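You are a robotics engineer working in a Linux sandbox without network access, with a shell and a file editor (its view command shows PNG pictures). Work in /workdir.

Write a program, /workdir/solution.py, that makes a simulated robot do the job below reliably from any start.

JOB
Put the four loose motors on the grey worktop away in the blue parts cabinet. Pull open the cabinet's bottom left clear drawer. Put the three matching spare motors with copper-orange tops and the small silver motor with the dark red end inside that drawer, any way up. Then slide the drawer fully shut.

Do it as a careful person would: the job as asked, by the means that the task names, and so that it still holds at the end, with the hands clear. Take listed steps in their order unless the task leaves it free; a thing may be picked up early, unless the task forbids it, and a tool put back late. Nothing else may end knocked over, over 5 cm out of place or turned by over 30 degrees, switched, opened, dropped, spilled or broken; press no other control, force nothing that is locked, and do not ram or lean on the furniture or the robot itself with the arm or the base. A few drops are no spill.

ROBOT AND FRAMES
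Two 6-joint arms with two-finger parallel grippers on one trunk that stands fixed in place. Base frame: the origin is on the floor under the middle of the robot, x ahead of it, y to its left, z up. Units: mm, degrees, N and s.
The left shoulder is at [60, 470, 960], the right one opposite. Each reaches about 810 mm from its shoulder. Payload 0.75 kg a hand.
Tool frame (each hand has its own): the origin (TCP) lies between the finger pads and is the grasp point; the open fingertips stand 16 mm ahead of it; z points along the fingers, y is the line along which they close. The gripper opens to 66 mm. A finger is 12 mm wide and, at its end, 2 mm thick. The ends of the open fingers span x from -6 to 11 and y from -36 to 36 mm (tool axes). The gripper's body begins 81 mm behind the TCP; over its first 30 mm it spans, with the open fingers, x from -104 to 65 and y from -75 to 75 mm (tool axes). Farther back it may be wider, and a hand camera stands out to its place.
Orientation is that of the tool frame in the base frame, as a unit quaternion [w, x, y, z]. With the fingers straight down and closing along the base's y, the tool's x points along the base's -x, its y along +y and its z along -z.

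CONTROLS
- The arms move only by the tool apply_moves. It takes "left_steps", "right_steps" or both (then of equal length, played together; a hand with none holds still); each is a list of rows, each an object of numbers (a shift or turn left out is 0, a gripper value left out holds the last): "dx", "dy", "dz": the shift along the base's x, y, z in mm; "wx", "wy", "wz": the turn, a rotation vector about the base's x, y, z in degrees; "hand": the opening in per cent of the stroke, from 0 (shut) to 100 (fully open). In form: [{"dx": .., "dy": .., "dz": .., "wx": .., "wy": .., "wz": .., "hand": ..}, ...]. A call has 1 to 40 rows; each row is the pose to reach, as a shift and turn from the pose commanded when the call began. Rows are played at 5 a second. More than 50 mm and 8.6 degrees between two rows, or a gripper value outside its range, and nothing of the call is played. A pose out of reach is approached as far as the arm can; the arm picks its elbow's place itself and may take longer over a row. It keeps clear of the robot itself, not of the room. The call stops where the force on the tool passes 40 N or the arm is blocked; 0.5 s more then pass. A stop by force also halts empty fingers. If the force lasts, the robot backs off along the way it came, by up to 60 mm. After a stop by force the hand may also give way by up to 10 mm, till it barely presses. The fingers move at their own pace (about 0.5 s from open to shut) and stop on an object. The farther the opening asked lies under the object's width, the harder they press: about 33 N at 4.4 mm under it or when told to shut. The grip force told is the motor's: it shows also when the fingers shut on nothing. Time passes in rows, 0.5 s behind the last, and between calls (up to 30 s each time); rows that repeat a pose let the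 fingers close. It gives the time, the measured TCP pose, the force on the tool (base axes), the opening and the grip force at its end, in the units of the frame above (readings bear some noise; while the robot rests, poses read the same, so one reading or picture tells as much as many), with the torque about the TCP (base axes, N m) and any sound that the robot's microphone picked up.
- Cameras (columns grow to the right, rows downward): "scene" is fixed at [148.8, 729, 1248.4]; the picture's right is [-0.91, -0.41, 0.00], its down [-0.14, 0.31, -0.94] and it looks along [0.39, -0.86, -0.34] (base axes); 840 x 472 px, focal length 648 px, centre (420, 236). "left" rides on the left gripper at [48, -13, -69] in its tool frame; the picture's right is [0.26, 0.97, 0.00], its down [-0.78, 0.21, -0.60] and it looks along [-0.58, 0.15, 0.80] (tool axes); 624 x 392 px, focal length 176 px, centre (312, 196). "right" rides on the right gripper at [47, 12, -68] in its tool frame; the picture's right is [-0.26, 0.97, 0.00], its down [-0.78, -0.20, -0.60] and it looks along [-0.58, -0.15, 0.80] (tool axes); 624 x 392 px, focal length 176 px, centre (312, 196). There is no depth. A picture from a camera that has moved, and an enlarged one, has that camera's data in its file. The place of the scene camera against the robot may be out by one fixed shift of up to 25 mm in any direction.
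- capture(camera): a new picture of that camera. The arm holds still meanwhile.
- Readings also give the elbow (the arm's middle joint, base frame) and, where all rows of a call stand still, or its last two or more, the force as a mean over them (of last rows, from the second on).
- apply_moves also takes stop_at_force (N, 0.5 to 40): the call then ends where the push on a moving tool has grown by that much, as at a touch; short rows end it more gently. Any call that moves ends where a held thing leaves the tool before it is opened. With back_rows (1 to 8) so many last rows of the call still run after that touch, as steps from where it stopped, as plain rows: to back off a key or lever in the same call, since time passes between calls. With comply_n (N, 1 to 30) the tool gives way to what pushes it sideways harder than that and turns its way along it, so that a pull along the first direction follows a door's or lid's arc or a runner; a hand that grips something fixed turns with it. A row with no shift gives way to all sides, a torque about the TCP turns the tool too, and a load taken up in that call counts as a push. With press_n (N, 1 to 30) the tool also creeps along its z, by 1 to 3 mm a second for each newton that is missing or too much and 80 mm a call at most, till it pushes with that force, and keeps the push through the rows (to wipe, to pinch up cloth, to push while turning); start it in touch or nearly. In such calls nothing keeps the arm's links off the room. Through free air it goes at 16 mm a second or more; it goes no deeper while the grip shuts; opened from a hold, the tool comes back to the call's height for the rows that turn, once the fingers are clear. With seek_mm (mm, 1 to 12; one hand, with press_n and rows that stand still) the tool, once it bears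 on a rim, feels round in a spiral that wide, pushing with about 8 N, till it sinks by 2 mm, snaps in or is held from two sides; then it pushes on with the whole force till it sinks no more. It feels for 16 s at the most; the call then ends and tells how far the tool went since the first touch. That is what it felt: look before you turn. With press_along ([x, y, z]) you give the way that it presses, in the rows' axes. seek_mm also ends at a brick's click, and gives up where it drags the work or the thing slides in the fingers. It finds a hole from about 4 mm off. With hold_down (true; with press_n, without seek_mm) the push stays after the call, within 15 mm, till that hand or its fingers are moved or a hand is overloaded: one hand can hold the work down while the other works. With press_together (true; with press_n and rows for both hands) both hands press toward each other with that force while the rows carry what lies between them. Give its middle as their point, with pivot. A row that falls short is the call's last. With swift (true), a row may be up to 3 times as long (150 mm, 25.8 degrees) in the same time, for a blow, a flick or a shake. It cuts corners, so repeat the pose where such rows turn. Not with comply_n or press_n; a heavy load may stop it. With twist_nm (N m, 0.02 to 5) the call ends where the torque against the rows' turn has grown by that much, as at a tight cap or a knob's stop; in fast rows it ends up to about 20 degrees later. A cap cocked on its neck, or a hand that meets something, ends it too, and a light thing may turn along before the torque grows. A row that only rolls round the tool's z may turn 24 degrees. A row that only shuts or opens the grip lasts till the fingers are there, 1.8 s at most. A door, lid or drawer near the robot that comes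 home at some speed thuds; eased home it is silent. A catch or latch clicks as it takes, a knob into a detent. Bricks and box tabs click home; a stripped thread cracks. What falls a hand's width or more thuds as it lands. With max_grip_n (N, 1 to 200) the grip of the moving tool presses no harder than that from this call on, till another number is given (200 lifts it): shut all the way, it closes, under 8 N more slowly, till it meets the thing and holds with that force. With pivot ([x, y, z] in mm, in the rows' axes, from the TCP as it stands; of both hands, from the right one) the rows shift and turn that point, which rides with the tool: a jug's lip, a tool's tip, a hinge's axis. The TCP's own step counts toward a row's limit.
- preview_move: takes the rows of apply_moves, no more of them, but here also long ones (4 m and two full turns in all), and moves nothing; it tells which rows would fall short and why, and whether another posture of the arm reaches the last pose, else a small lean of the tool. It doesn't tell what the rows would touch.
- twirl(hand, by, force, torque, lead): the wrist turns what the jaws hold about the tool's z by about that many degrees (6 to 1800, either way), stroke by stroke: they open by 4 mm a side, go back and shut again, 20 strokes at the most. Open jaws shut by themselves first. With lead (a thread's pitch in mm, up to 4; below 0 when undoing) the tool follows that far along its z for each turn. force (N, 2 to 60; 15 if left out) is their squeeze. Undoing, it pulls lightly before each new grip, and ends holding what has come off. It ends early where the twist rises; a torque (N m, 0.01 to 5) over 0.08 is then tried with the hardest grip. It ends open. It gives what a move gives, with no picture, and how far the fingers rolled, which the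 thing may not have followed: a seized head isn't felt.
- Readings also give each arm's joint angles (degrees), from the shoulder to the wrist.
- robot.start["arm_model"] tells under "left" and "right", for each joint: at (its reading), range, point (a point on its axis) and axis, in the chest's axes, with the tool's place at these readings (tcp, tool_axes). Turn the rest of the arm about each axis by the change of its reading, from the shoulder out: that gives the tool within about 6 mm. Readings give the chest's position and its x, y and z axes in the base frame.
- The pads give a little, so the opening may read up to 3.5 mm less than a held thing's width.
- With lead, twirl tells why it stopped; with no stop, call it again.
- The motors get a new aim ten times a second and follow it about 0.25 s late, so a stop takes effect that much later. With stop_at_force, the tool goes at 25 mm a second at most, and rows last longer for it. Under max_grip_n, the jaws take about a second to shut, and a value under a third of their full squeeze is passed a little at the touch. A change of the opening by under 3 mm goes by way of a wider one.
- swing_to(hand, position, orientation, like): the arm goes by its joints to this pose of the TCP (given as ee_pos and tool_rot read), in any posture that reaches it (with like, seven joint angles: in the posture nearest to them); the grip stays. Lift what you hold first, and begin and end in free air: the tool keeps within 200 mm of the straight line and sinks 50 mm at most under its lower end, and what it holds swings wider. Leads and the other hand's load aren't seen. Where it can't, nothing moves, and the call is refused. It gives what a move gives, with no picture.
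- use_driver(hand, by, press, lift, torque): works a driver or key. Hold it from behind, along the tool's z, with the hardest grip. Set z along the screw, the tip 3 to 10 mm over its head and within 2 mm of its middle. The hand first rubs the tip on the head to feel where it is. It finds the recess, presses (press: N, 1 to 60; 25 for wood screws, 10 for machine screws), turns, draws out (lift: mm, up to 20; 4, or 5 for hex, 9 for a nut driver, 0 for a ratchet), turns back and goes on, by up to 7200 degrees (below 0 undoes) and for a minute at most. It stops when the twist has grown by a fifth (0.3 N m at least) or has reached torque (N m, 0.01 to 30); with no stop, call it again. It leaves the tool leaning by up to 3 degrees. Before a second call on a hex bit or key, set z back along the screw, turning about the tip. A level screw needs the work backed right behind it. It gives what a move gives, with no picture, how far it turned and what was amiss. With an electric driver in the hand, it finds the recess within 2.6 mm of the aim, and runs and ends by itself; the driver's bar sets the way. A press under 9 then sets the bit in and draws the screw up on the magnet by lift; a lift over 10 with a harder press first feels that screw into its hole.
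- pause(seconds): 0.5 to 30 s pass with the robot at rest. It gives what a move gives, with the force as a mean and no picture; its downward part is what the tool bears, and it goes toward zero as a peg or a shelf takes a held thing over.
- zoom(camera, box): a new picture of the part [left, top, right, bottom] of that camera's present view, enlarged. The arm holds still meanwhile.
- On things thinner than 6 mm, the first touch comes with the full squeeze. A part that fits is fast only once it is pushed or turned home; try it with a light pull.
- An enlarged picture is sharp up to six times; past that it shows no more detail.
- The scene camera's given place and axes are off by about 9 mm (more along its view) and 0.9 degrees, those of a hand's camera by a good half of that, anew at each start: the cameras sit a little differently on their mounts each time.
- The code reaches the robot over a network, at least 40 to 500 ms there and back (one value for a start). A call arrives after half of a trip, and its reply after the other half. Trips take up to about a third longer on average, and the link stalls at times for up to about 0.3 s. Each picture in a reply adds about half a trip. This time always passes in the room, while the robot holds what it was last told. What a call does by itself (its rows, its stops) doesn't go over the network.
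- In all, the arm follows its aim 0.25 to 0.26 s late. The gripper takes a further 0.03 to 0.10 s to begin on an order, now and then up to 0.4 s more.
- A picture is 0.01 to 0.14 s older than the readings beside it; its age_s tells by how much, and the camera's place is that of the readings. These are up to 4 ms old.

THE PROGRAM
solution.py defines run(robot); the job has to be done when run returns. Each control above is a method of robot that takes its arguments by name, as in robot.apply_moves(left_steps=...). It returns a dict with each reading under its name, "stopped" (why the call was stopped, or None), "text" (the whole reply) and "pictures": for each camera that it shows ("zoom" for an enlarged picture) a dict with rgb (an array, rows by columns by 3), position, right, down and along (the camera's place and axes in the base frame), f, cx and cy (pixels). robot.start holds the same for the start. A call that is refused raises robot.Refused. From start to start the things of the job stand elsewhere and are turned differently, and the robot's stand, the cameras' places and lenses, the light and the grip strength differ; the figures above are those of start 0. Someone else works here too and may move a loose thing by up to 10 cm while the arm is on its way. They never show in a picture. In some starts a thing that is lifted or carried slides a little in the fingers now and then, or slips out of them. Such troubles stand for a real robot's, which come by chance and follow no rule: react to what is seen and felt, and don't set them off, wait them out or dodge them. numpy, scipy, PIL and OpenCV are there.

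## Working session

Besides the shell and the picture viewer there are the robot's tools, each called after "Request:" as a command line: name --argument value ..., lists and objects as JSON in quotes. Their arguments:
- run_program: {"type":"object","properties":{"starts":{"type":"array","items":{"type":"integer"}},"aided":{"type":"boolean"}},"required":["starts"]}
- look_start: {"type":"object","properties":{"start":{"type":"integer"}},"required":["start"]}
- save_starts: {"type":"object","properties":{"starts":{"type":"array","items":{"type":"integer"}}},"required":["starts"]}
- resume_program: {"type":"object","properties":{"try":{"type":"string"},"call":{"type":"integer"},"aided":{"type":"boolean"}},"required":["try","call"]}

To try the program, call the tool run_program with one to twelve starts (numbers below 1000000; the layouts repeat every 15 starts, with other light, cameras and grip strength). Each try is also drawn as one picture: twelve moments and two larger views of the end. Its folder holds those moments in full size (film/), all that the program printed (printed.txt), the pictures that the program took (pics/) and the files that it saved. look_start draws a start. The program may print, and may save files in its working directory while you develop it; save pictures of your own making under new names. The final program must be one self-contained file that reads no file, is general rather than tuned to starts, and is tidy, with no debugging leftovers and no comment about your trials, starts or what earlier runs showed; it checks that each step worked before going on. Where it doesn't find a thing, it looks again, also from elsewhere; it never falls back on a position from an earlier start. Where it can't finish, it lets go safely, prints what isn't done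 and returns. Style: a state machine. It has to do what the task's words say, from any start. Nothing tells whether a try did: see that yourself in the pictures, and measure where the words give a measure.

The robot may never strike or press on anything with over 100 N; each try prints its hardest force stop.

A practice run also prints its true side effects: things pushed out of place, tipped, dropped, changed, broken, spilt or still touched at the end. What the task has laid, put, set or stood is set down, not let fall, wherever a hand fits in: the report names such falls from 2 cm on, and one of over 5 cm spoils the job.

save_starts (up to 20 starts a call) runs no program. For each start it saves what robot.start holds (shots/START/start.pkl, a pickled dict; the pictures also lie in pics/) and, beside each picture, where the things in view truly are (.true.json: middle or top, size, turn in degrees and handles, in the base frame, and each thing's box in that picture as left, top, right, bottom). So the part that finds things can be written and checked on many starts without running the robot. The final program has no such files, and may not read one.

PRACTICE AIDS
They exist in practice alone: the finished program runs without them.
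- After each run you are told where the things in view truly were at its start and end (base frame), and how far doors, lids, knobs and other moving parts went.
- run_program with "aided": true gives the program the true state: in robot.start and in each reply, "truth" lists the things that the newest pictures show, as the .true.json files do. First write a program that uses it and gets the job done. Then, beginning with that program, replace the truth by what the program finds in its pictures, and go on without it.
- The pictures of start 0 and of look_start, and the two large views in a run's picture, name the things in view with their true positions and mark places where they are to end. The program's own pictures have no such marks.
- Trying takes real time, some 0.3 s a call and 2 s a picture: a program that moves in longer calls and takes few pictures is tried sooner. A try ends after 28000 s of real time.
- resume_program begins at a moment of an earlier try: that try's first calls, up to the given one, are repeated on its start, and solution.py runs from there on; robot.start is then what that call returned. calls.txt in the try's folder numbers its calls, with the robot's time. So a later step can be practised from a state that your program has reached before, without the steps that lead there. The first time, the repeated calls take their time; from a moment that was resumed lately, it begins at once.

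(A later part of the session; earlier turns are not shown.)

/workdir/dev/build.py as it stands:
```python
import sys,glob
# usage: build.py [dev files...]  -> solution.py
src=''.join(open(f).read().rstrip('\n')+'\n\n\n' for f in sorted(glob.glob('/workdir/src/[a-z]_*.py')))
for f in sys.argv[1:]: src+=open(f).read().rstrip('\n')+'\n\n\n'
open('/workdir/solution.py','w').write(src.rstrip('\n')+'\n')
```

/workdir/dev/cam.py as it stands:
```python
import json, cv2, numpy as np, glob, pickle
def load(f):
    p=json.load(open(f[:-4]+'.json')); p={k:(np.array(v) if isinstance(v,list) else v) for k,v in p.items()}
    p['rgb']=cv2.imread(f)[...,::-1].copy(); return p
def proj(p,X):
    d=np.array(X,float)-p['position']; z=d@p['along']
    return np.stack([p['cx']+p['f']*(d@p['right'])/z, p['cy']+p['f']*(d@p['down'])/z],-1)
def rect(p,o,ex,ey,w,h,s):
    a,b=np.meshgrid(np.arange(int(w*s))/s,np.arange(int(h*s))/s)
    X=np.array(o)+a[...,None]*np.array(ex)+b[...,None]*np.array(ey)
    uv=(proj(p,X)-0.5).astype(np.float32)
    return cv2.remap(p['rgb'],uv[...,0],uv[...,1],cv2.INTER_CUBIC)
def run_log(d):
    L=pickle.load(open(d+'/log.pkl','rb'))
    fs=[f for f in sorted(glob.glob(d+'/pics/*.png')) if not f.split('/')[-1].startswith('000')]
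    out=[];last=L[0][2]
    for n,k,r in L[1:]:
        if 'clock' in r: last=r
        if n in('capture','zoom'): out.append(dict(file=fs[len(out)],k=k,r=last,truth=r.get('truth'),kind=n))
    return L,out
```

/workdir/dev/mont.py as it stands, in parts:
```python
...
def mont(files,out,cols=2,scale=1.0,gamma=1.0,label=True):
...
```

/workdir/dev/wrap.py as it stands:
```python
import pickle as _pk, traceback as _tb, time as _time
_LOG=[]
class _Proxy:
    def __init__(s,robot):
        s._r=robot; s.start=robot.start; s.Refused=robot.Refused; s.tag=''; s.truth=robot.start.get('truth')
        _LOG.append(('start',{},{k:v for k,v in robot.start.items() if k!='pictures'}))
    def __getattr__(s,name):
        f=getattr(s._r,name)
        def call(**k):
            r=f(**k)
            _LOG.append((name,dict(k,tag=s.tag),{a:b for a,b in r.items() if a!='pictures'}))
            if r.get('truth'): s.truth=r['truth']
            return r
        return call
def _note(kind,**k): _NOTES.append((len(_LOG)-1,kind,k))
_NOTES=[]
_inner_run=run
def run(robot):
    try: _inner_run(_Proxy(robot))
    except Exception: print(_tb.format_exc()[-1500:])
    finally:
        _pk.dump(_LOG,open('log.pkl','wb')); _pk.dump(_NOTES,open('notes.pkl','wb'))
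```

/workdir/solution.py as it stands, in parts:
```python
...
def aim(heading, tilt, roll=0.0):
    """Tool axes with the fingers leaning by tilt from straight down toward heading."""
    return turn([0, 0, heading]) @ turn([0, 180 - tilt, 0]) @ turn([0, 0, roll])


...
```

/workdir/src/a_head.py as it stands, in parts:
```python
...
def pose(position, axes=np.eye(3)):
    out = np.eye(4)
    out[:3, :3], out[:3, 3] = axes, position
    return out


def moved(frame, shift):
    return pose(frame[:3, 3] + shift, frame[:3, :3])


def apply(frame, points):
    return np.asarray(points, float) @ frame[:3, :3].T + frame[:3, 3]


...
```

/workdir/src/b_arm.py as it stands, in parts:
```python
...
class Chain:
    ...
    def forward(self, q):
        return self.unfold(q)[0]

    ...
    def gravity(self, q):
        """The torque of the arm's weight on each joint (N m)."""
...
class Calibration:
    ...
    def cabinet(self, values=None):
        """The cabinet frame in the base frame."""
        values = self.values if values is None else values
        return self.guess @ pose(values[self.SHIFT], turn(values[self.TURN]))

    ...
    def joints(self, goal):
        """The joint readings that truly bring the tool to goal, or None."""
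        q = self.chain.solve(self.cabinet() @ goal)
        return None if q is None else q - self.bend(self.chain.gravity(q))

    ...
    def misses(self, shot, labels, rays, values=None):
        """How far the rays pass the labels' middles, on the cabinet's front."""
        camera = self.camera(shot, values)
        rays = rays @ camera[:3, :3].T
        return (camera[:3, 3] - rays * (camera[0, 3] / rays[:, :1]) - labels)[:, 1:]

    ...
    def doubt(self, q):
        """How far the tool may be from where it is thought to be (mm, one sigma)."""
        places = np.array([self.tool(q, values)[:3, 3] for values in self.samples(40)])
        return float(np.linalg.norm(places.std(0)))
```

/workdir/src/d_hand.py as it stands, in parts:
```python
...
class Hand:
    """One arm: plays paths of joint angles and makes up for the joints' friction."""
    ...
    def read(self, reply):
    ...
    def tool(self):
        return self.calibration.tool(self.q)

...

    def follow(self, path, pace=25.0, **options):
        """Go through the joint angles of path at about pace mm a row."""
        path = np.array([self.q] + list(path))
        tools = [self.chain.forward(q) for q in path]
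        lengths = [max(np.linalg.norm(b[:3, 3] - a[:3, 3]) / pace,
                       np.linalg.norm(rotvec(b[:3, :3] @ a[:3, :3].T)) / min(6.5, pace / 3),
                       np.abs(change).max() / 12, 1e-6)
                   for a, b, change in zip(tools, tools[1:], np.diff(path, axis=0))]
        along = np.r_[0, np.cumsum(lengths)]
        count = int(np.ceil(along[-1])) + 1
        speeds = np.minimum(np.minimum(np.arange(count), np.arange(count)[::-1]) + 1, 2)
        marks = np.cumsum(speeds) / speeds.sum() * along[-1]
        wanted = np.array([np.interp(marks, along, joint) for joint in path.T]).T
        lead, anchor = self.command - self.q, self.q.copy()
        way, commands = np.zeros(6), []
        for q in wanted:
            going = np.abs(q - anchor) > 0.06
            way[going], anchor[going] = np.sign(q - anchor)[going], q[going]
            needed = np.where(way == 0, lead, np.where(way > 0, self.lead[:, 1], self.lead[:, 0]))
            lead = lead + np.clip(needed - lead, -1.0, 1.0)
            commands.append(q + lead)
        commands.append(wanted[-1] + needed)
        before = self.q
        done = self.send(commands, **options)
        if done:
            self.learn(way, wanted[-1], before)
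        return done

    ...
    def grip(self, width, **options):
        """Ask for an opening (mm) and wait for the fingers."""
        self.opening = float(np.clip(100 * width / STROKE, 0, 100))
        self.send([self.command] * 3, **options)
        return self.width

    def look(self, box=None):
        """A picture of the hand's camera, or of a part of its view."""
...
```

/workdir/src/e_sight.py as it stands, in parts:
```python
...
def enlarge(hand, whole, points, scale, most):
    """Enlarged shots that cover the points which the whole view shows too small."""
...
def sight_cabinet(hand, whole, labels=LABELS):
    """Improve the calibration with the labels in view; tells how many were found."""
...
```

```bash
cd /workdir && cat > dev/notes.py <<'E'
import sys,pickle,numpy as np
np.set_printoptions(precision=2,suppress=True,linewidth=200)
for d in sys.argv[1:]:
    N=pickle.load(open(d+'/notes.pkl','rb'))
    for i,k,v in N:
        if k=='go': print(i,'go',v['goal'][:3,3].round(0),'err',(v['tool']-v['goal'])[:3,3].round(1),'dq',(v['q']-v['qw']) if 'qw' in v else v['force'],v['stopped'] or '')
        if k=='cal': print('   cal miss',np.abs(v['miss']).max(0),v['miss'].mean(0))
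        if k=='final': print(v['values'])
E
python3 dev/notes.py runs/006_start13 runs/006_start8; python3 - <<'E'
import sys; sys.path.insert(0,'dev')
from cam import *; from mont import mont
L,S=run_log('runs/006_start13')
fs=[s['file'] for s in S if s['k']['tag'] in('h',) and s['k']['camera']=='scene']+[s['file'] for s in S if s['k']['tag'] in('d',) and s['kind']=='capture']
mont(fs,'dev/m.png',3,0.8,0.75)
E
```

```text
2 go [-300.  -55.  277.] err [ 0.4 -2.2  2.9] dq [ 0.07  0.05 -0.43 -0.13 -0.1   0.13] 
6 go [-260.  -90.  240.] err [ 0.9 -1.3  2.9] dq [-0.01 -0.01 -0.46  0.05  0.04 -0.16] 
   cal miss [0.09 0.06] [-0.01 -0.02]
12 go [-150. -130.  170.] err [-1.   0.6 -2.9] dq [ 0.26  0.1   0.38 -0.84 -0.06  0.49] 
   cal miss [0.38 1.61] [ 0.03 -0.02]
16 go [-208.  -80.  170.] err [-1.5 -0.3 -4.5] dq [-0.24  0.66 -0.51  1.48  0.85 -1.32] 
   cal miss [0.14 0.11] [0.07 0.01]
20 go [-170.  -60.  170.] err [ 0.8  2.4 -1.7] dq [-0.65  0.13 -0.61  3.82  0.45 -3.56] 
   cal miss [0.17 0.07] [ 0.1  -0.03]
24 go [-140.  -40.  150.] err [-4.3  3.1 -6.2] dq [ 0.39  0.35 -0.41  4.34  1.54 -3.78] 
   cal miss [0.17 0.33] [0.08 0.2 ]
28 go [-110.  -20.  150.] err [ 1.9 -4.5  3.7] dq [ 0.27  0.72 -2.14  1.    1.82 -1.12] 
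   cal miss [0.32 0.49] [0.28 0.41]
32 go [-320.  -90.  220.] err [ 0.7 -0.3 -1.3] dq [ 0.06 -0.32  0.74 -0.27 -1.13  0.11] 
   cal miss [0.56 0.42] [-0.2  -0.23]
38 go [-170. -110.  200.] err [-1.3 -1.3  3.4] dq [ 0.12 -0.96  1.14  0.11 -1.37  0.39] 
   cal miss [0.14 0.27] [0.06 0.19]
44 go [-158.    0.  130.] err [-3.7  5.7 -3.9] dq [-0.05 -0.26  1.31 -0.73  0.3   0.42] 
   cal miss [0.46 0.11] [-0.22  0.01]
[ 0.31  0.28 -0.26 -4.17 -0.17 -0.17  0.    0.    0.04  0.02 -0.15 -0.    0.32 -0.38 -0.26 -2.14 -0.24 -2.75 -0.22  0.23  0.88 -5.93 16.97 -1.86]
51 go [-60.   0.  70.] err [ 2.  -1.2  1.5] dq [ 2.9 -0.7 -6.5] 
57 go [-19.   0.  63.] err [ 0.3 -0.9  0.1] dq [13.7 -7.7 -8. ] 
63 go [-143.    0.   63.] err [ 2.   0.5 -0.2] dq [13.  -8.  -5.3] 
67 go [-185.    0.   90.] err [ 1.3 -4.8  6.8] dq [ 9.8 -8.3 -9.6] 
69 go [-200.    0.  160.] err [ 2.6 -4.   5. ] dq [ 1.8  0.5 -9.3] 
72 go [-150. -110.  130.] err [ 0.1  0.5 -1.7] dq [-0.14 -0.08  0.42  0.24 -0.46 -0.02] 
76 go [-110.  -10.  160.] err [ 2.  -0.3 -1.8] dq [-0.15  0.47 -0.45  0.22 -0.03 -0.31] 
80 go [-100.    0.  150.] err [2.3 0.7 1.2] dq [-0.13  1.4  -2.92  0.2   3.24 -0.23] 
84 go [-100.  -60.  150.] err [-1.6  1.3  2.8] dq [-0.27  0.18 -1.12  0.95  2.   -0.95] 
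2 go [-300.  -55.  277.] err [-0.3 -0.5  4.9] dq [ 0.11 -0.44 -0.16 -0.29 -0.02 -0.  ] 
6 go [-260.  -90.  240.] err [ 0.5 -0.9  0.8] dq [ 0.21  0.11 -0.24 -0.45  0.07  0.58] 
   cal miss [0.05 0.18] [0.01 0.02]
12 go [-150. -130.  170.] err [ 0.1  0.5 -2.4] dq [ 0.35  0.37 -0.2  -1.35  0.4   0.82] 
   cal miss [0.17 0.23] [-0.03  0.12]
16 go [-208.  -80.  170.] err [ 3.   2.4 -3.9] dq [-0.65  0.43  0.08  0.75 -0.56 -0.52] 
   cal miss [0.29 0.08] [ 0.17 -0.04]
20 go [-170.  -60.  170.] err [ 0.9  1.4 -0.3] dq [-0.46  0.18 -0.78  3.69  0.87 -3.62] 
   cal miss [0.35 0.34] [ 0.24 -0.04]
24 go [-140.  -40.  150.] err [-0.8  3.2 -0. ] dq [-0.08 -0.15 -0.67  5.32  0.92 -5.28] 
   cal miss [0.37 0.38] [0.21 0.03]
28 go [-110.  -20.  150.] err [-1.5 -3.4  0.4] dq [ 0.36  0.58 -1.57  1.2   2.21 -1.03] 
   cal miss [0.5  0.22] [ 0.44 -0.04]
32 go [-320.  -90.  220.] err [-0.3 -1.4 -3.3] dq [ 0.39 -0.03  0.7  -0.54 -1.06  0.06] 
   cal miss [0.32 0.16] [-0.09  0.07]
38 go [-170. -110.  200.] err [-3.5  0.3 -1.9] dq [ 0.31 -0.43  1.04 -0.37 -0.26  0.68] 
   cal miss [0.25 0.32] [0.2  0.17]
44 go [-158.    0.  130.] err [-0.7 -0.5 -1. ] dq [ 0.22  0.15  0.18 -0.86  0.42  0.52] 
   cal miss [0.35 0.33] [-0.24 -0.2 ]
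[ 0.6   0.23  0.56 -3.13 -2.09 -3.23  0.   -0.01 -0.01 -0.17 -0.29 -0.    0.51  0.34  0.3   0.61 -2.03  7.21 -0.11  0.35  0.32 44.35 61.22 -3.25]
50 go [-60.   0.  70.] err [ 0.8 -0.4 -0.4] dq [-2.1  2.4 -7. ] 
56 go [-19.   0.  63.] err [ 1.6 -0.2  1.9] dq [ 0.1 -0.4 -5.6] 
62 go [-143.    0.   63.] err [1.5 0.4 3.1] dq [16.1 -7.6 -3.1] 
66 go [-185.    0.   90.] err [ 1.2 -3.8  5.6] dq [13.8 -6.1 -7.9] 
68 go [-200.    0.  160.] err [ 4.3 -3.9  6.7] dq [ -2.7   2.1 -10.3] 
71 go [-150. -110.  130.] err [2.4 2.6 0.5] dq [-0.37 -0.54  0.99 -0.05 -1.19  0.22] 
75 go [-110.  -10.  160.] err [ 0.4  0.8 -3.3] dq [-0.07 -0.07  0.84 -0.14 -1.09  0.25] 
79 go [-100.    0.  150.] err [2.9 2.9 0.9] dq [-0.45  1.61 -3.36  0.49  3.49  0.1 ] 
83 go [-100.  -60.  150.] err [-3.8  2.8  0.9] dq [-0.48 -0.18 -0.17  1.38  1.63 -1.16] 
```

View /workdir/dev/m.png

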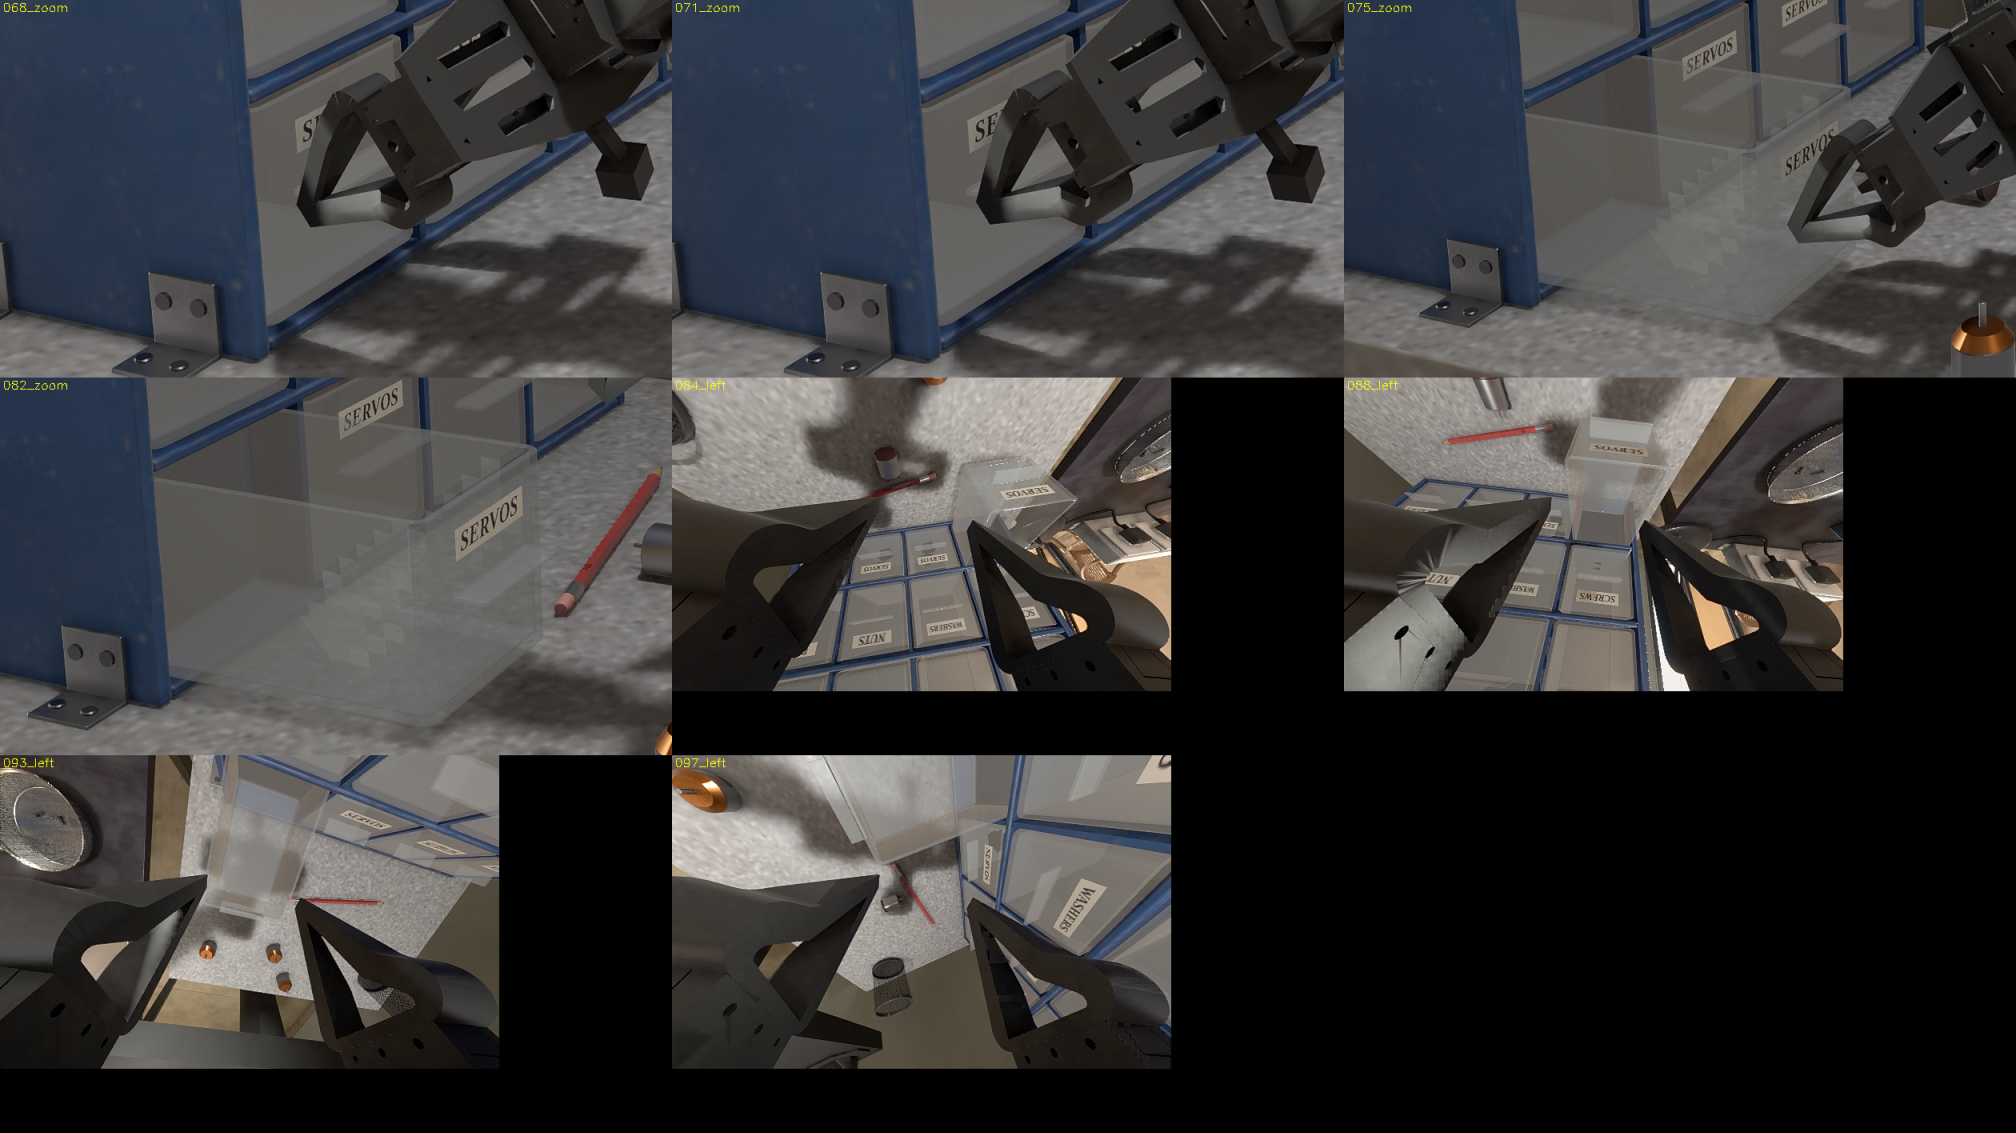

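```bash
cd /workdir
python3 - <<'E'
import sys; sys.path.insert(0,'dev')
from cam import *; from mont import mont
ims=[]
for d in ('004_start13','004_start5'):
    L,S=run_log('runs/'+d)
    fs=[s['file'] for s in S if s['k']['tag']=='g']
    for f in (fs[1],fs[4]):
        im=cv2.imread(f); ims.append(im[150:,220:620])
L,S=run_log('runs/006_start13'); fs=[s['file'] for s in S if s['k']['tag']=='h' and s['k']['camera']=='scene']
ims.append(cv2.imread(fs[1])[20:342,330:730])
L,S=run_log('runs/006_start8'); fs=[s['file'] for s in S if s['k']['tag']=='h' and s['k']['camera']=='scene']
ims.append(cv2.imread(fs[1])[20:342,230:630])
mont(ims,'dev/m.png',3,1.6,0.5)
E
```

```text
(no output)
```

View /workdir/dev/m.png

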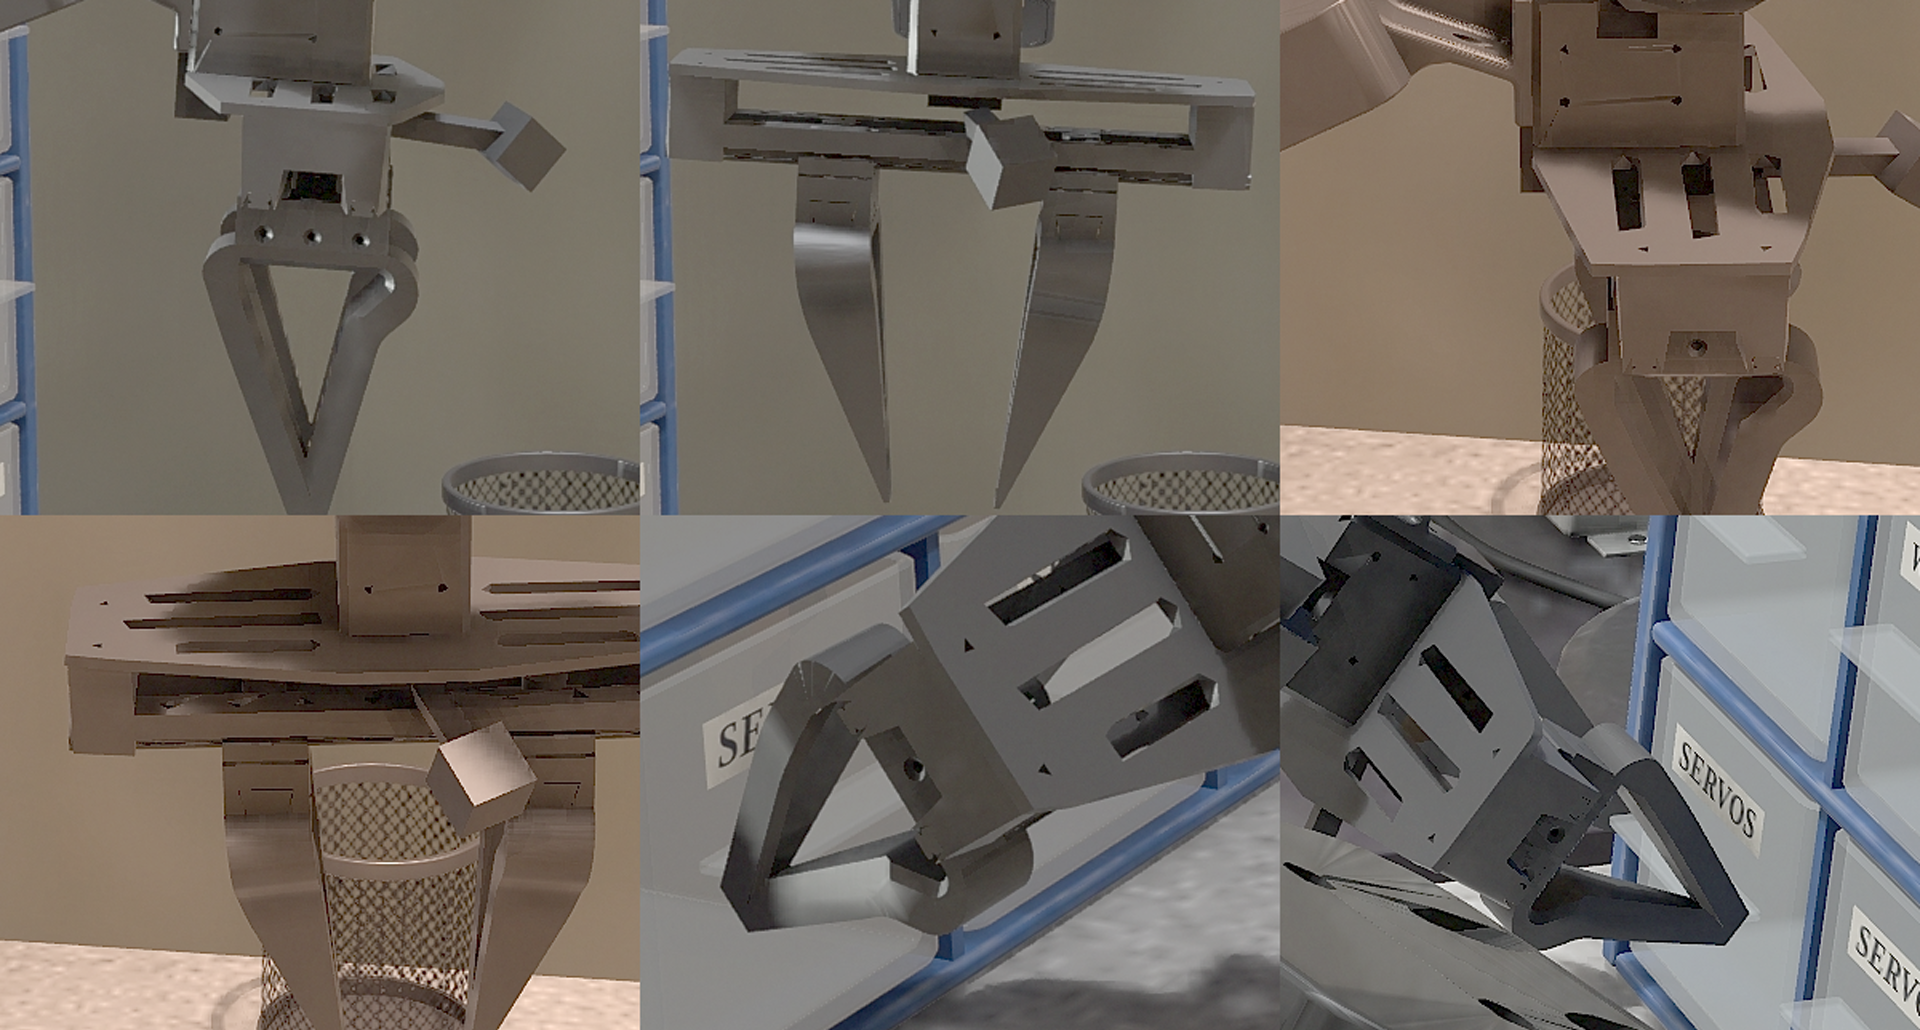

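```bash
cd /workdir && python3 - <<'E'
import pickle
L=pickle.load(open('runs/006_start13/log.pkl','rb'))
print(L[0][2]['text'][:1500]); print('-----'); print(L[2][2]['text'][:1800]); print(L[2][2].keys())
E
```

```text
clock: 0.0
left_ee_pos: [327.6, 260.2, 1100.2]
left_tool_rot: [-0.003, 0.001, 1.0, 0.003]
left_force: [0.0, 0.3, -0.2]
left_moment: [-0.02, -0.02, 0.03]
left_width: 66.1
left_grip_force: 0.1
left_joint angles: [38.1, -2.9, 0.0, 85.8, 0.0, 97.7, 38.0]
left_elbow: [95.1, 442.5, 1261.4]
right_ee_pos: [286.5, -42.7, 1058.9]
right_tool_rot: [-0.002, 0.0, 1.0, -0.005]
right_force: [-0.8, -1.0, 0.1]
right_moment: [0.02, 0.04, 0.01]
right_width: 66.1
right_grip_force: 0.1
right_joint angles: [62.1, 27.7, 0.0, 50.6, 0.0, 102.4, 62.0]
right_elbow: [154.1, -298.4, 1198.3]
chest position: [0.1, -0.2, 959.9]
chest axes: [[1.0, -0.0002, 0.0], [0.0002, 1.0, 0.0], [0.0, 0.0, 1.0]]
-----
clock: 6.3
left_ee_pos: [350.4, 142.8, 1059.9]
left_tool_rot: [0.46, 0.115, 0.878, -0.064]
left_force: [6.5, -14.8, 1.8]
left_moment: [0.24, 0.04, 0.33]
left_width: 66.1
left_grip_force: 0.0
left_joint angles: [65.1, -6.1, 0.0, 113.8, -58.8, 47.2, 82.5]
left_elbow: [72.1, 444.6, 1265.3]
right_ee_pos: [249.0, -380.7, 1073.2]
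right_tool_rot: [0.002, -0.171, 0.985, 0.01]
right_force: [8.5, 6.0, 4.3]
right_moment: [0.14, -0.13, -0.02]
right_width: 66.1
right_grip_force: 0.0
right_joint angles: [24.3, -28.7, 0.0, 114.7, 1.0, 93.6, 4.6]
right_elbow: [-25.5, -507.6, 1252.7]
left joints allow a turn about the tool's z of: [250.0, -90.0]
chest position: [0.1, -0.2, 959.9]
chest axes: [[1.0, 0.0, 0.0], [0.0, 1.0, 0.0], [0.0, 0.0, 1.0]]
dict_keys(['stopped', 'text', 'clock', 'left_ee_pos', 'left_tool_rot', 'left_force', 'left_moment', 'left_width', 'left_grip_force', 'left_joint angles', 'left_elbow', 'right_ee_pos', 'right_tool_rot', 'right_force', 'right_moment', 'right_width', 'right_grip_force', 'right_joint angles', 'right_elbow', "left joints allow a turn about the tool's z of", 'chest position', 'chest axes', 'truth'])
```

```bash
cd /workdir && python3 - <<'E'
p='/workdir/src/d_hand.py'; s=open(p).read()
s=s.replace('''    def follow(self, path''','''    def anchor(self):
        """Command the pose where the hand stands outright, so that later rows start from a known pose."""
        goal = self.chain.forward(self.q)
        x, y, z, w = Rotation.from_matrix(goal[:3, :3]).as_quat()
        self.command = self.q.copy()
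        self.read(self.robot.swing_to(hand=self.side, position=goal[:3, 3].tolist(), orientation=[w, x, y, z],
                                      like=np.insert(self.q, 2, 0).tolist()))

    def follow(self, path''')
open(p,'w').write(s)
E
cat > dev/p4.py <<'E'
_f=Hand.follow
def _follow(self,path,*a,**k):
    q0=self.q.copy(); r=_f(self,path,*a,**k)
    if self.side=='left': _note('mv',q0=q0,qw=path[-1],cmd=self.command,q=self.q,prev=(path[-2] if len(path)>1 else q0),g=self.chain.gravity(self.q),stopped=self.stopped,force=self.force,tool=self.tool)
    return r
Hand.follow=_follow
def run(robot):
    np.set_printoptions(precision=1,suppress=True,linewidth=200)
    L,R=Hand(robot,'left'),Hand(robot,'right')
    def base(h,p,ax): return np.linalg.inv(h.calibration.cabinet())@pose(p,ax)
    def jgo(h,goal):
        q=h.calibration.joints(goal)
        h.follow(np.linspace(h.q,q,int(np.abs(q-h.q).max()/5)+2)[1:],35)
    R.go(base(R,[250,-380,1060],aim(20,0)),35)
    if L.tool[2,3]<230: L.go(moved(L.tool,[40,0,270-L.tool[2,3]]),35)
    q0=L.q; L.anchor(); print('anchor',(L.q-q0).round(2))
    robot.tag='c0'; jgo(L,base(L,[350,145,1057],aim(-15,55)))
    out=[sight_cabinet(L,L.look())]
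    grid=np.array([[x,y,12] for x in range(-330,0,20) for y in range(-330,100,20)],float)
    def survey(w):
        robot.tag='s'+robot.tag
        sh=enlarge(L,w,grid,1.5,2); _note('survey',q=L.q,values=L.calibration.values)
    for k,(p,a,s) in enumerate([((-260,-90,240),(-20,20,0),1),((-150,-130,170),(-20,25,-60),0),((-208,-80,170),(-20,25,45),0),((-170,-60,170),(-15,45,110),0),((-140,-40,150),(-5,55,180),0),((-110,-20,150),(0,35,180),0),((-320,-90,220),(-10,5,0),1),((-170,-110,200),(-10,20,0),1),((-158,0,130),(0,55,0),0)]):
        robot.tag='c%d'%(k+1); jgo(L,pose(p,aim(*a))); w=L.look(); out.append(sight_cabinet(L,w))
        _note('cal',values=L.calibration.values,miss=L.calibration.misses(*L.calibration.sightings[-1]))
        if s: survey(w)
    print(out,'doubt %.1f'%L.calibration.doubt(L.q))
    _note('final',values=L.calibration.values,cov=L.calibration.covariance)
    drawer(robot,L,jgo)
def drawer(robot,L,jgo):
    robot.tag='h'
    def scene(X,w):
        p=robot.start['pictures']['scene']; d=apply(L.calibration.cabinet(),X)-p['position']; z=d@p['along']
        u=np.clip(p['cx']+p['f']*(d@p['right'])/z,w,840-w); v=np.clip(p['cy']+p['f']*(d@p['down'])/z,w*.562,472-w*.562)
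        robot.zoom(camera='scene',box=[int(u-w),int(v-w*.562),int(u+w),int(v+w*.562)])
    def go(p,a,**k):
        g=pose(p,aim(*a)); ok=L.go(g,**k); _note('go',goal=g,tool=L.tool,q=L.q,lead=L.lead.copy(),stopped=L.stopped,force=L.force); return ok
    A=(0,55,0)
    go((-60,0,70),A,within=1.5); sight_cabinet(L,L.look())
    go((-19,0,63),A,pace=8,within=1.2); L.grip(0)
    go((-145,0,63),A,pace=10); L.grip(66); go((-185,0,90),A,pace=12); go((-200,0,160),(0,40,0))
    robot.tag='d'; L.grip(15)
    A=(0,22,180); jgo(L,pose((-90,0,150),aim(*A))); go((-60,0,110),A,within=1)
    for z in (66,56,46,36):
        go((-55,0,z),A,pace=8,within=1); y=L.tool[1,3]
        L.grip(56); L.grip(56); print(z,'width',L.width,'y %.1f -> %.1f'%(y,L.tool[1,3]),L.tool[:3,3],L.force,L.stopped,L.reply['left_grip_force'])
        if z==36: L.look(); scene([-55,0,80],100)
        L.grip(15)
    go((-70,0,130),A,pace=10)
E
python3 dev/build.py dev/p4.py dev/wrap.py
```

```text
(no output)
```

Request:
run_program --starts '[12,7]' --aided true

```text
start 12: the program ran to its end; ended at 136 s after 83 calls; force stops 0; side effects: none; picture: runs/007_start12/film.png
truly, at the start (base frame, mm): bottom left parts cabinet drawer middle [715.0, 205.0, 820.0], slid to 0.0 (shut 0.0, open 125.0); spare motor middle [387.0, 60.0, 799.0], turned -80.0 degrees; spare motor middle [423.0, 10.0, 799.0], turned -100.0 degrees; spare motor middle [484.0, 127.0, 799.0], turned 130.0 degrees; small brushed motor middle [504.0, 57.0, 792.0], turned -90.0 degrees; pen pot middle [420.0, -120.0, 829.0], turned -90.0 degrees; kitchen scale tare button middle [268.0, 414.0, 769.0], slid to -0.0 (shut 0.0, open 2.0); top left parts cabinet drawer middle [715.0, 205.0, 1015.0], slid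 to 0.0 (shut 0.0, open 125.0); kitchen scale middle [350.0, 475.0, 759.0], turned -86.0 degrees; top second parts cabinet drawer middle [715.0, 108.0, 1015.0], slid to 0.0 (shut 0.0, open 125.0); middle left parts cabinet drawer middle [715.0, 205.0, 917.0], slid to 0.0 (shut 0.0, open 125.0); pencil middle [550.0, 32.0, 784.0], turned -78.0 degrees; middle second parts cabinet drawer middle [715.0, 108.0, 917.0], slid to 0.0 (shut 0.0, open 125.0); top third parts cabinet drawer middle [715.0, 11.0, 1015.0], slid to 0.0 (shut 0.0, open 125.0); top right parts cabinet drawer middle [715.0, -86.0, 1015.0], slid to 0.0 (shut 0.0, open 125.0); steel parts dish middle [545.0, 500.0, 767.0], turned -90.0 degrees
truly, at the end (base frame, mm): bottom left parts cabinet drawer middle [591.0, 205.0, 820.0], slid to 124.3 (shut 0.0, open 125.0); spare motor middle [387.0, 60.0, 799.0], turned -80.0 degrees; bottom left parts cabinet drawer inside top [592.0, 205.0, 792.0], turned -90.0 degrees; spare motor middle [423.0, 10.0, 799.0], turned -100.0 degrees; spare motor middle [484.0, 127.0, 799.0], turned 130.0 degrees; small brushed motor middle [504.0, 57.0, 792.0], turned -90.0 degrees; middle left parts cabinet drawer middle [715.0, 205.0, 917.0], slid to 0.0 (shut 0.0, open 125.0); middle second parts cabinet drawer middle [715.0, 108.0, 917.0], slid to 0.0 (shut 0.0, open 125.0); top left parts cabinet drawer middle [715.0, 205.0, 1015.0], slid to 0.0 (shut 0.0, open 125.0); bottom second parts cabinet drawer middle [715.0, 108.0, 820.0], slid to 0.0 (shut 0.0, open 125.0); top second parts cabinet drawer middle [715.0, 108.0, 1015.0], slid to 0.0 (shut 0.0, open 125.0); pencil middle [550.0, 32.0, 784.0], turned -78.0 degrees; middle third parts cabinet drawer middle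 [715.0, 11.0, 917.0], slid to 0.0 (shut 0.0, open 125.0); small servo middle [697.0, 9.0, 806.0], turned -80.0 degrees; bottom third parts cabinet drawer middle [715.0, 11.0, 820.0], slid to 0.0 (shut 0.0, open 125.0); top third parts cabinet drawer middle [715.0, 11.0, 1015.0], slid to 0.0 (shut 0.0, open 125.0)
truly, parts that move: bottom left parts cabinet drawer slides from 0 (shut) to 125 (open) mm: 0 at the start, 0 to 124.3 on the way, 124.3 at the end; kitchen scale tare button slides from 0 (shut) to 2 (open) mm: -0 at the start, -0 to -0 on the way, -0 at the end; top left parts cabinet drawer slides from 0 (shut) to 125 (open) mm: 0 at the start, 0 to 0 on the way, 0 at the end; top second parts cabinet drawer slides from 0 (shut) to 125 (open) mm: 0 at the start, 0 to 0 on the way, 0 at the end; middle left parts cabinet drawer slides from 0 (shut) to 125 (open) mm: 0 at the start, 0 to 0 on the way, 0 at the end; middle second parts cabinet drawer slides from 0 (shut) to 125 (open) mm: 0 at the start, 0 to 0 on the way, 0 at the end; top third parts cabinet drawer slides from 0 (shut) to 125 (open) mm: 0 at the start, 0 to 0 on the way, 0 at the end; top right parts cabinet drawer slides from 0 (shut) to 125 (open) mm: 0 at the start, 0 to 0 on the way, 0 at the end
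anchor [-0.   0.2 -0.1 -0.   0.1 -0. ]
[9, 7, 5, 5, 4, 4, 4, 6, 5, 4] doubt 0.8
66 width 34.0 y -0.5 -> 0.0 [-54.8   0.   65.7] [ 0.8 -0.8  0.4] None 0.0
56 width 31.2 y -0.7 -> -0.4 [-55.2  -0.4  55.4] [ 4.7 -2.3  1.9] None 0.1
46 width 29.6 y -0.5 -> -0.5 [-55.5  -0.5  45.8] [-2.8  1.3 -1. ] None 0.0
36 width 29.0 y -0.2 -> -0.4 [-55.5  -0.4  35.7] [-3.   1.5 -0.8] None 0.0

start 7: the program ran to its end; ended at 138 s after 91 calls; force stops 0; side effects: none; picture: runs/007_start7/film.png
truly, at the start (base frame, mm): bottom left parts cabinet drawer middle [715.0, 205.0, 820.0], slid to 0.0 (shut 0.0, open 125.0); spare motor middle [353.0, 148.0, 799.0], turned 106.0 degrees; spare motor middle [367.0, -9.0, 799.0], turned -25.0 degrees; spare motor middle [444.0, 88.0, 799.0], turned -26.0 degrees; small brushed motor middle [462.0, 15.0, 792.0], turned -90.0 degrees; pen pot middle [420.0, -120.0, 829.0], turned -90.0 degrees; pencil middle [508.0, -10.0, 784.0], turned -78.0 degrees; kitchen scale tare button middle [268.0, 414.0, 769.0], slid to -0.0 (shut 0.0, open 2.0); top left parts cabinet drawer middle [715.0, 205.0, 1015.0], slid to 0.0 (shut 0.0, open 125.0); top third parts cabinet drawer middle [715.0, 11.0, 1015.0], slid to 0.0 (shut 0.0, open 125.0); top right parts cabinet drawer middle [715.0, -86.0, 1015.0], slid to 0.0 (shut 0.0, open 125.0); top second parts cabinet drawer middle [715.0, 108.0, 1015.0], slid to 0.0 (shut 0.0, open 125.0); kitchen scale middle [350.0, 475.0, 759.0], turned -86.0 degrees
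truly, at the end (base frame, mm): bottom left parts cabinet drawer middle [591.0, 205.0, 820.0], slid to 124.1 (shut 0.0, open 125.0); spare motor middle [353.0, 148.0, 799.0], turned 106.0 degrees; bottom left parts cabinet drawer inside top [592.0, 205.0, 792.0], turned -90.0 degrees; spare motor middle [367.0, -9.0, 799.0], turned -25.0 degrees; spare motor middle [444.0, 88.0, 799.0], turned -26.0 degrees; small brushed motor middle [462.0, 15.0, 792.0], turned -90.0 degrees; motor screw middle [688.0, 205.0, 892.0], turned -70.0 degrees; motor screw middle [713.0, 205.0, 892.0], turned -70.0 degrees; middle left parts cabinet drawer middle [715.0, 205.0, 917.0], slid to 0.0 (shut 0.0, open 125.0); middle second parts cabinet drawer middle [715.0, 108.0, 917.0], slid to 0.0 (shut 0.0, open 125.0); top left parts cabinet drawer middle [715.0, 205.0, 1015.0], slid to 0.0 (shut 0.0, open 125.0); small servo middle [697.0, 106.0, 806.0], turned -80.0 degrees; bottom second parts cabinet drawer middle [715.0, 108.0, 820.0], slid to 0.0 (shut 0.0, open 125.0); top second parts cabinet drawer middle [715.0, 108.0, 1015.0], slid to 0.0 (shut 0.0, open 125.0); small servo middle [757.0, 106.0, 806.0], turned -90.0 degrees; middle third parts cabinet drawer middle [715.0, 11.0, 917.0], slid to 0.0 (shut 0.0, open 125.0)
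truly, parts that move: bottom left parts cabinet drawer slides from 0 (shut) to 125 (open) mm: 0 at the start, 0 to 124.8 on the way, 124.1 at the end; kitchen scale tare button slides from 0 (shut) to 2 (open) mm: -0 at the start, -0 to -0 on the way, -0 at the end; top left parts cabinet drawer slides from 0 (shut) to 125 (open) mm: 0 at the start, 0 to 0 on the way, 0 at the end; top third parts cabinet drawer slides from 0 (shut) to 125 (open) mm: 0 at the start, 0 to 0 on the way, 0 at the end; top right parts cabinet drawer slides from 0 (shut) to 125 (open) mm: 0 at the start, 0 to 0 on the way, 0 at the end; top second parts cabinet drawer slides from 0 (shut) to 125 (open) mm: 0 at the start, 0 to 0 on the way, 0 at the end; middle second parts cabinet drawer slides from 0 (shut) to 125 (open) mm: 0 at the start, 0 to 0 on the way, 0 at the end; middle left parts cabinet drawer slides from 0 (shut) to 125 (open) mm: 0 at the start, 0 to 0 on the way, 0 at the end
anchor [ 0.1  0.1  0.  -0.1 -0.   0.1]
[9, 7, 6, 5, 6, 4, 3, 8, 5, 5] doubt 0.8
66 width 33.8 y 0.1 -> 0.4 [-55.    0.4  65.6] [ 1.6 -0.3 -0.5] None 0.0
56 width 31.3 y -0.2 -> 0.1 [-55.9   0.1  55.1] [-0.3 -1.6  6.9] None 0.0
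46 width 29.9 y -0.7 -> 0.3 [-54.2   0.3  47.2] [ 4.9 -3.1 -6.7] None 0.0
36 width 29.2 y 0.7 -> -0.0 [-55.6  -0.   35.2] [ 2.2 -2.1 -8. ] None 0.0
```

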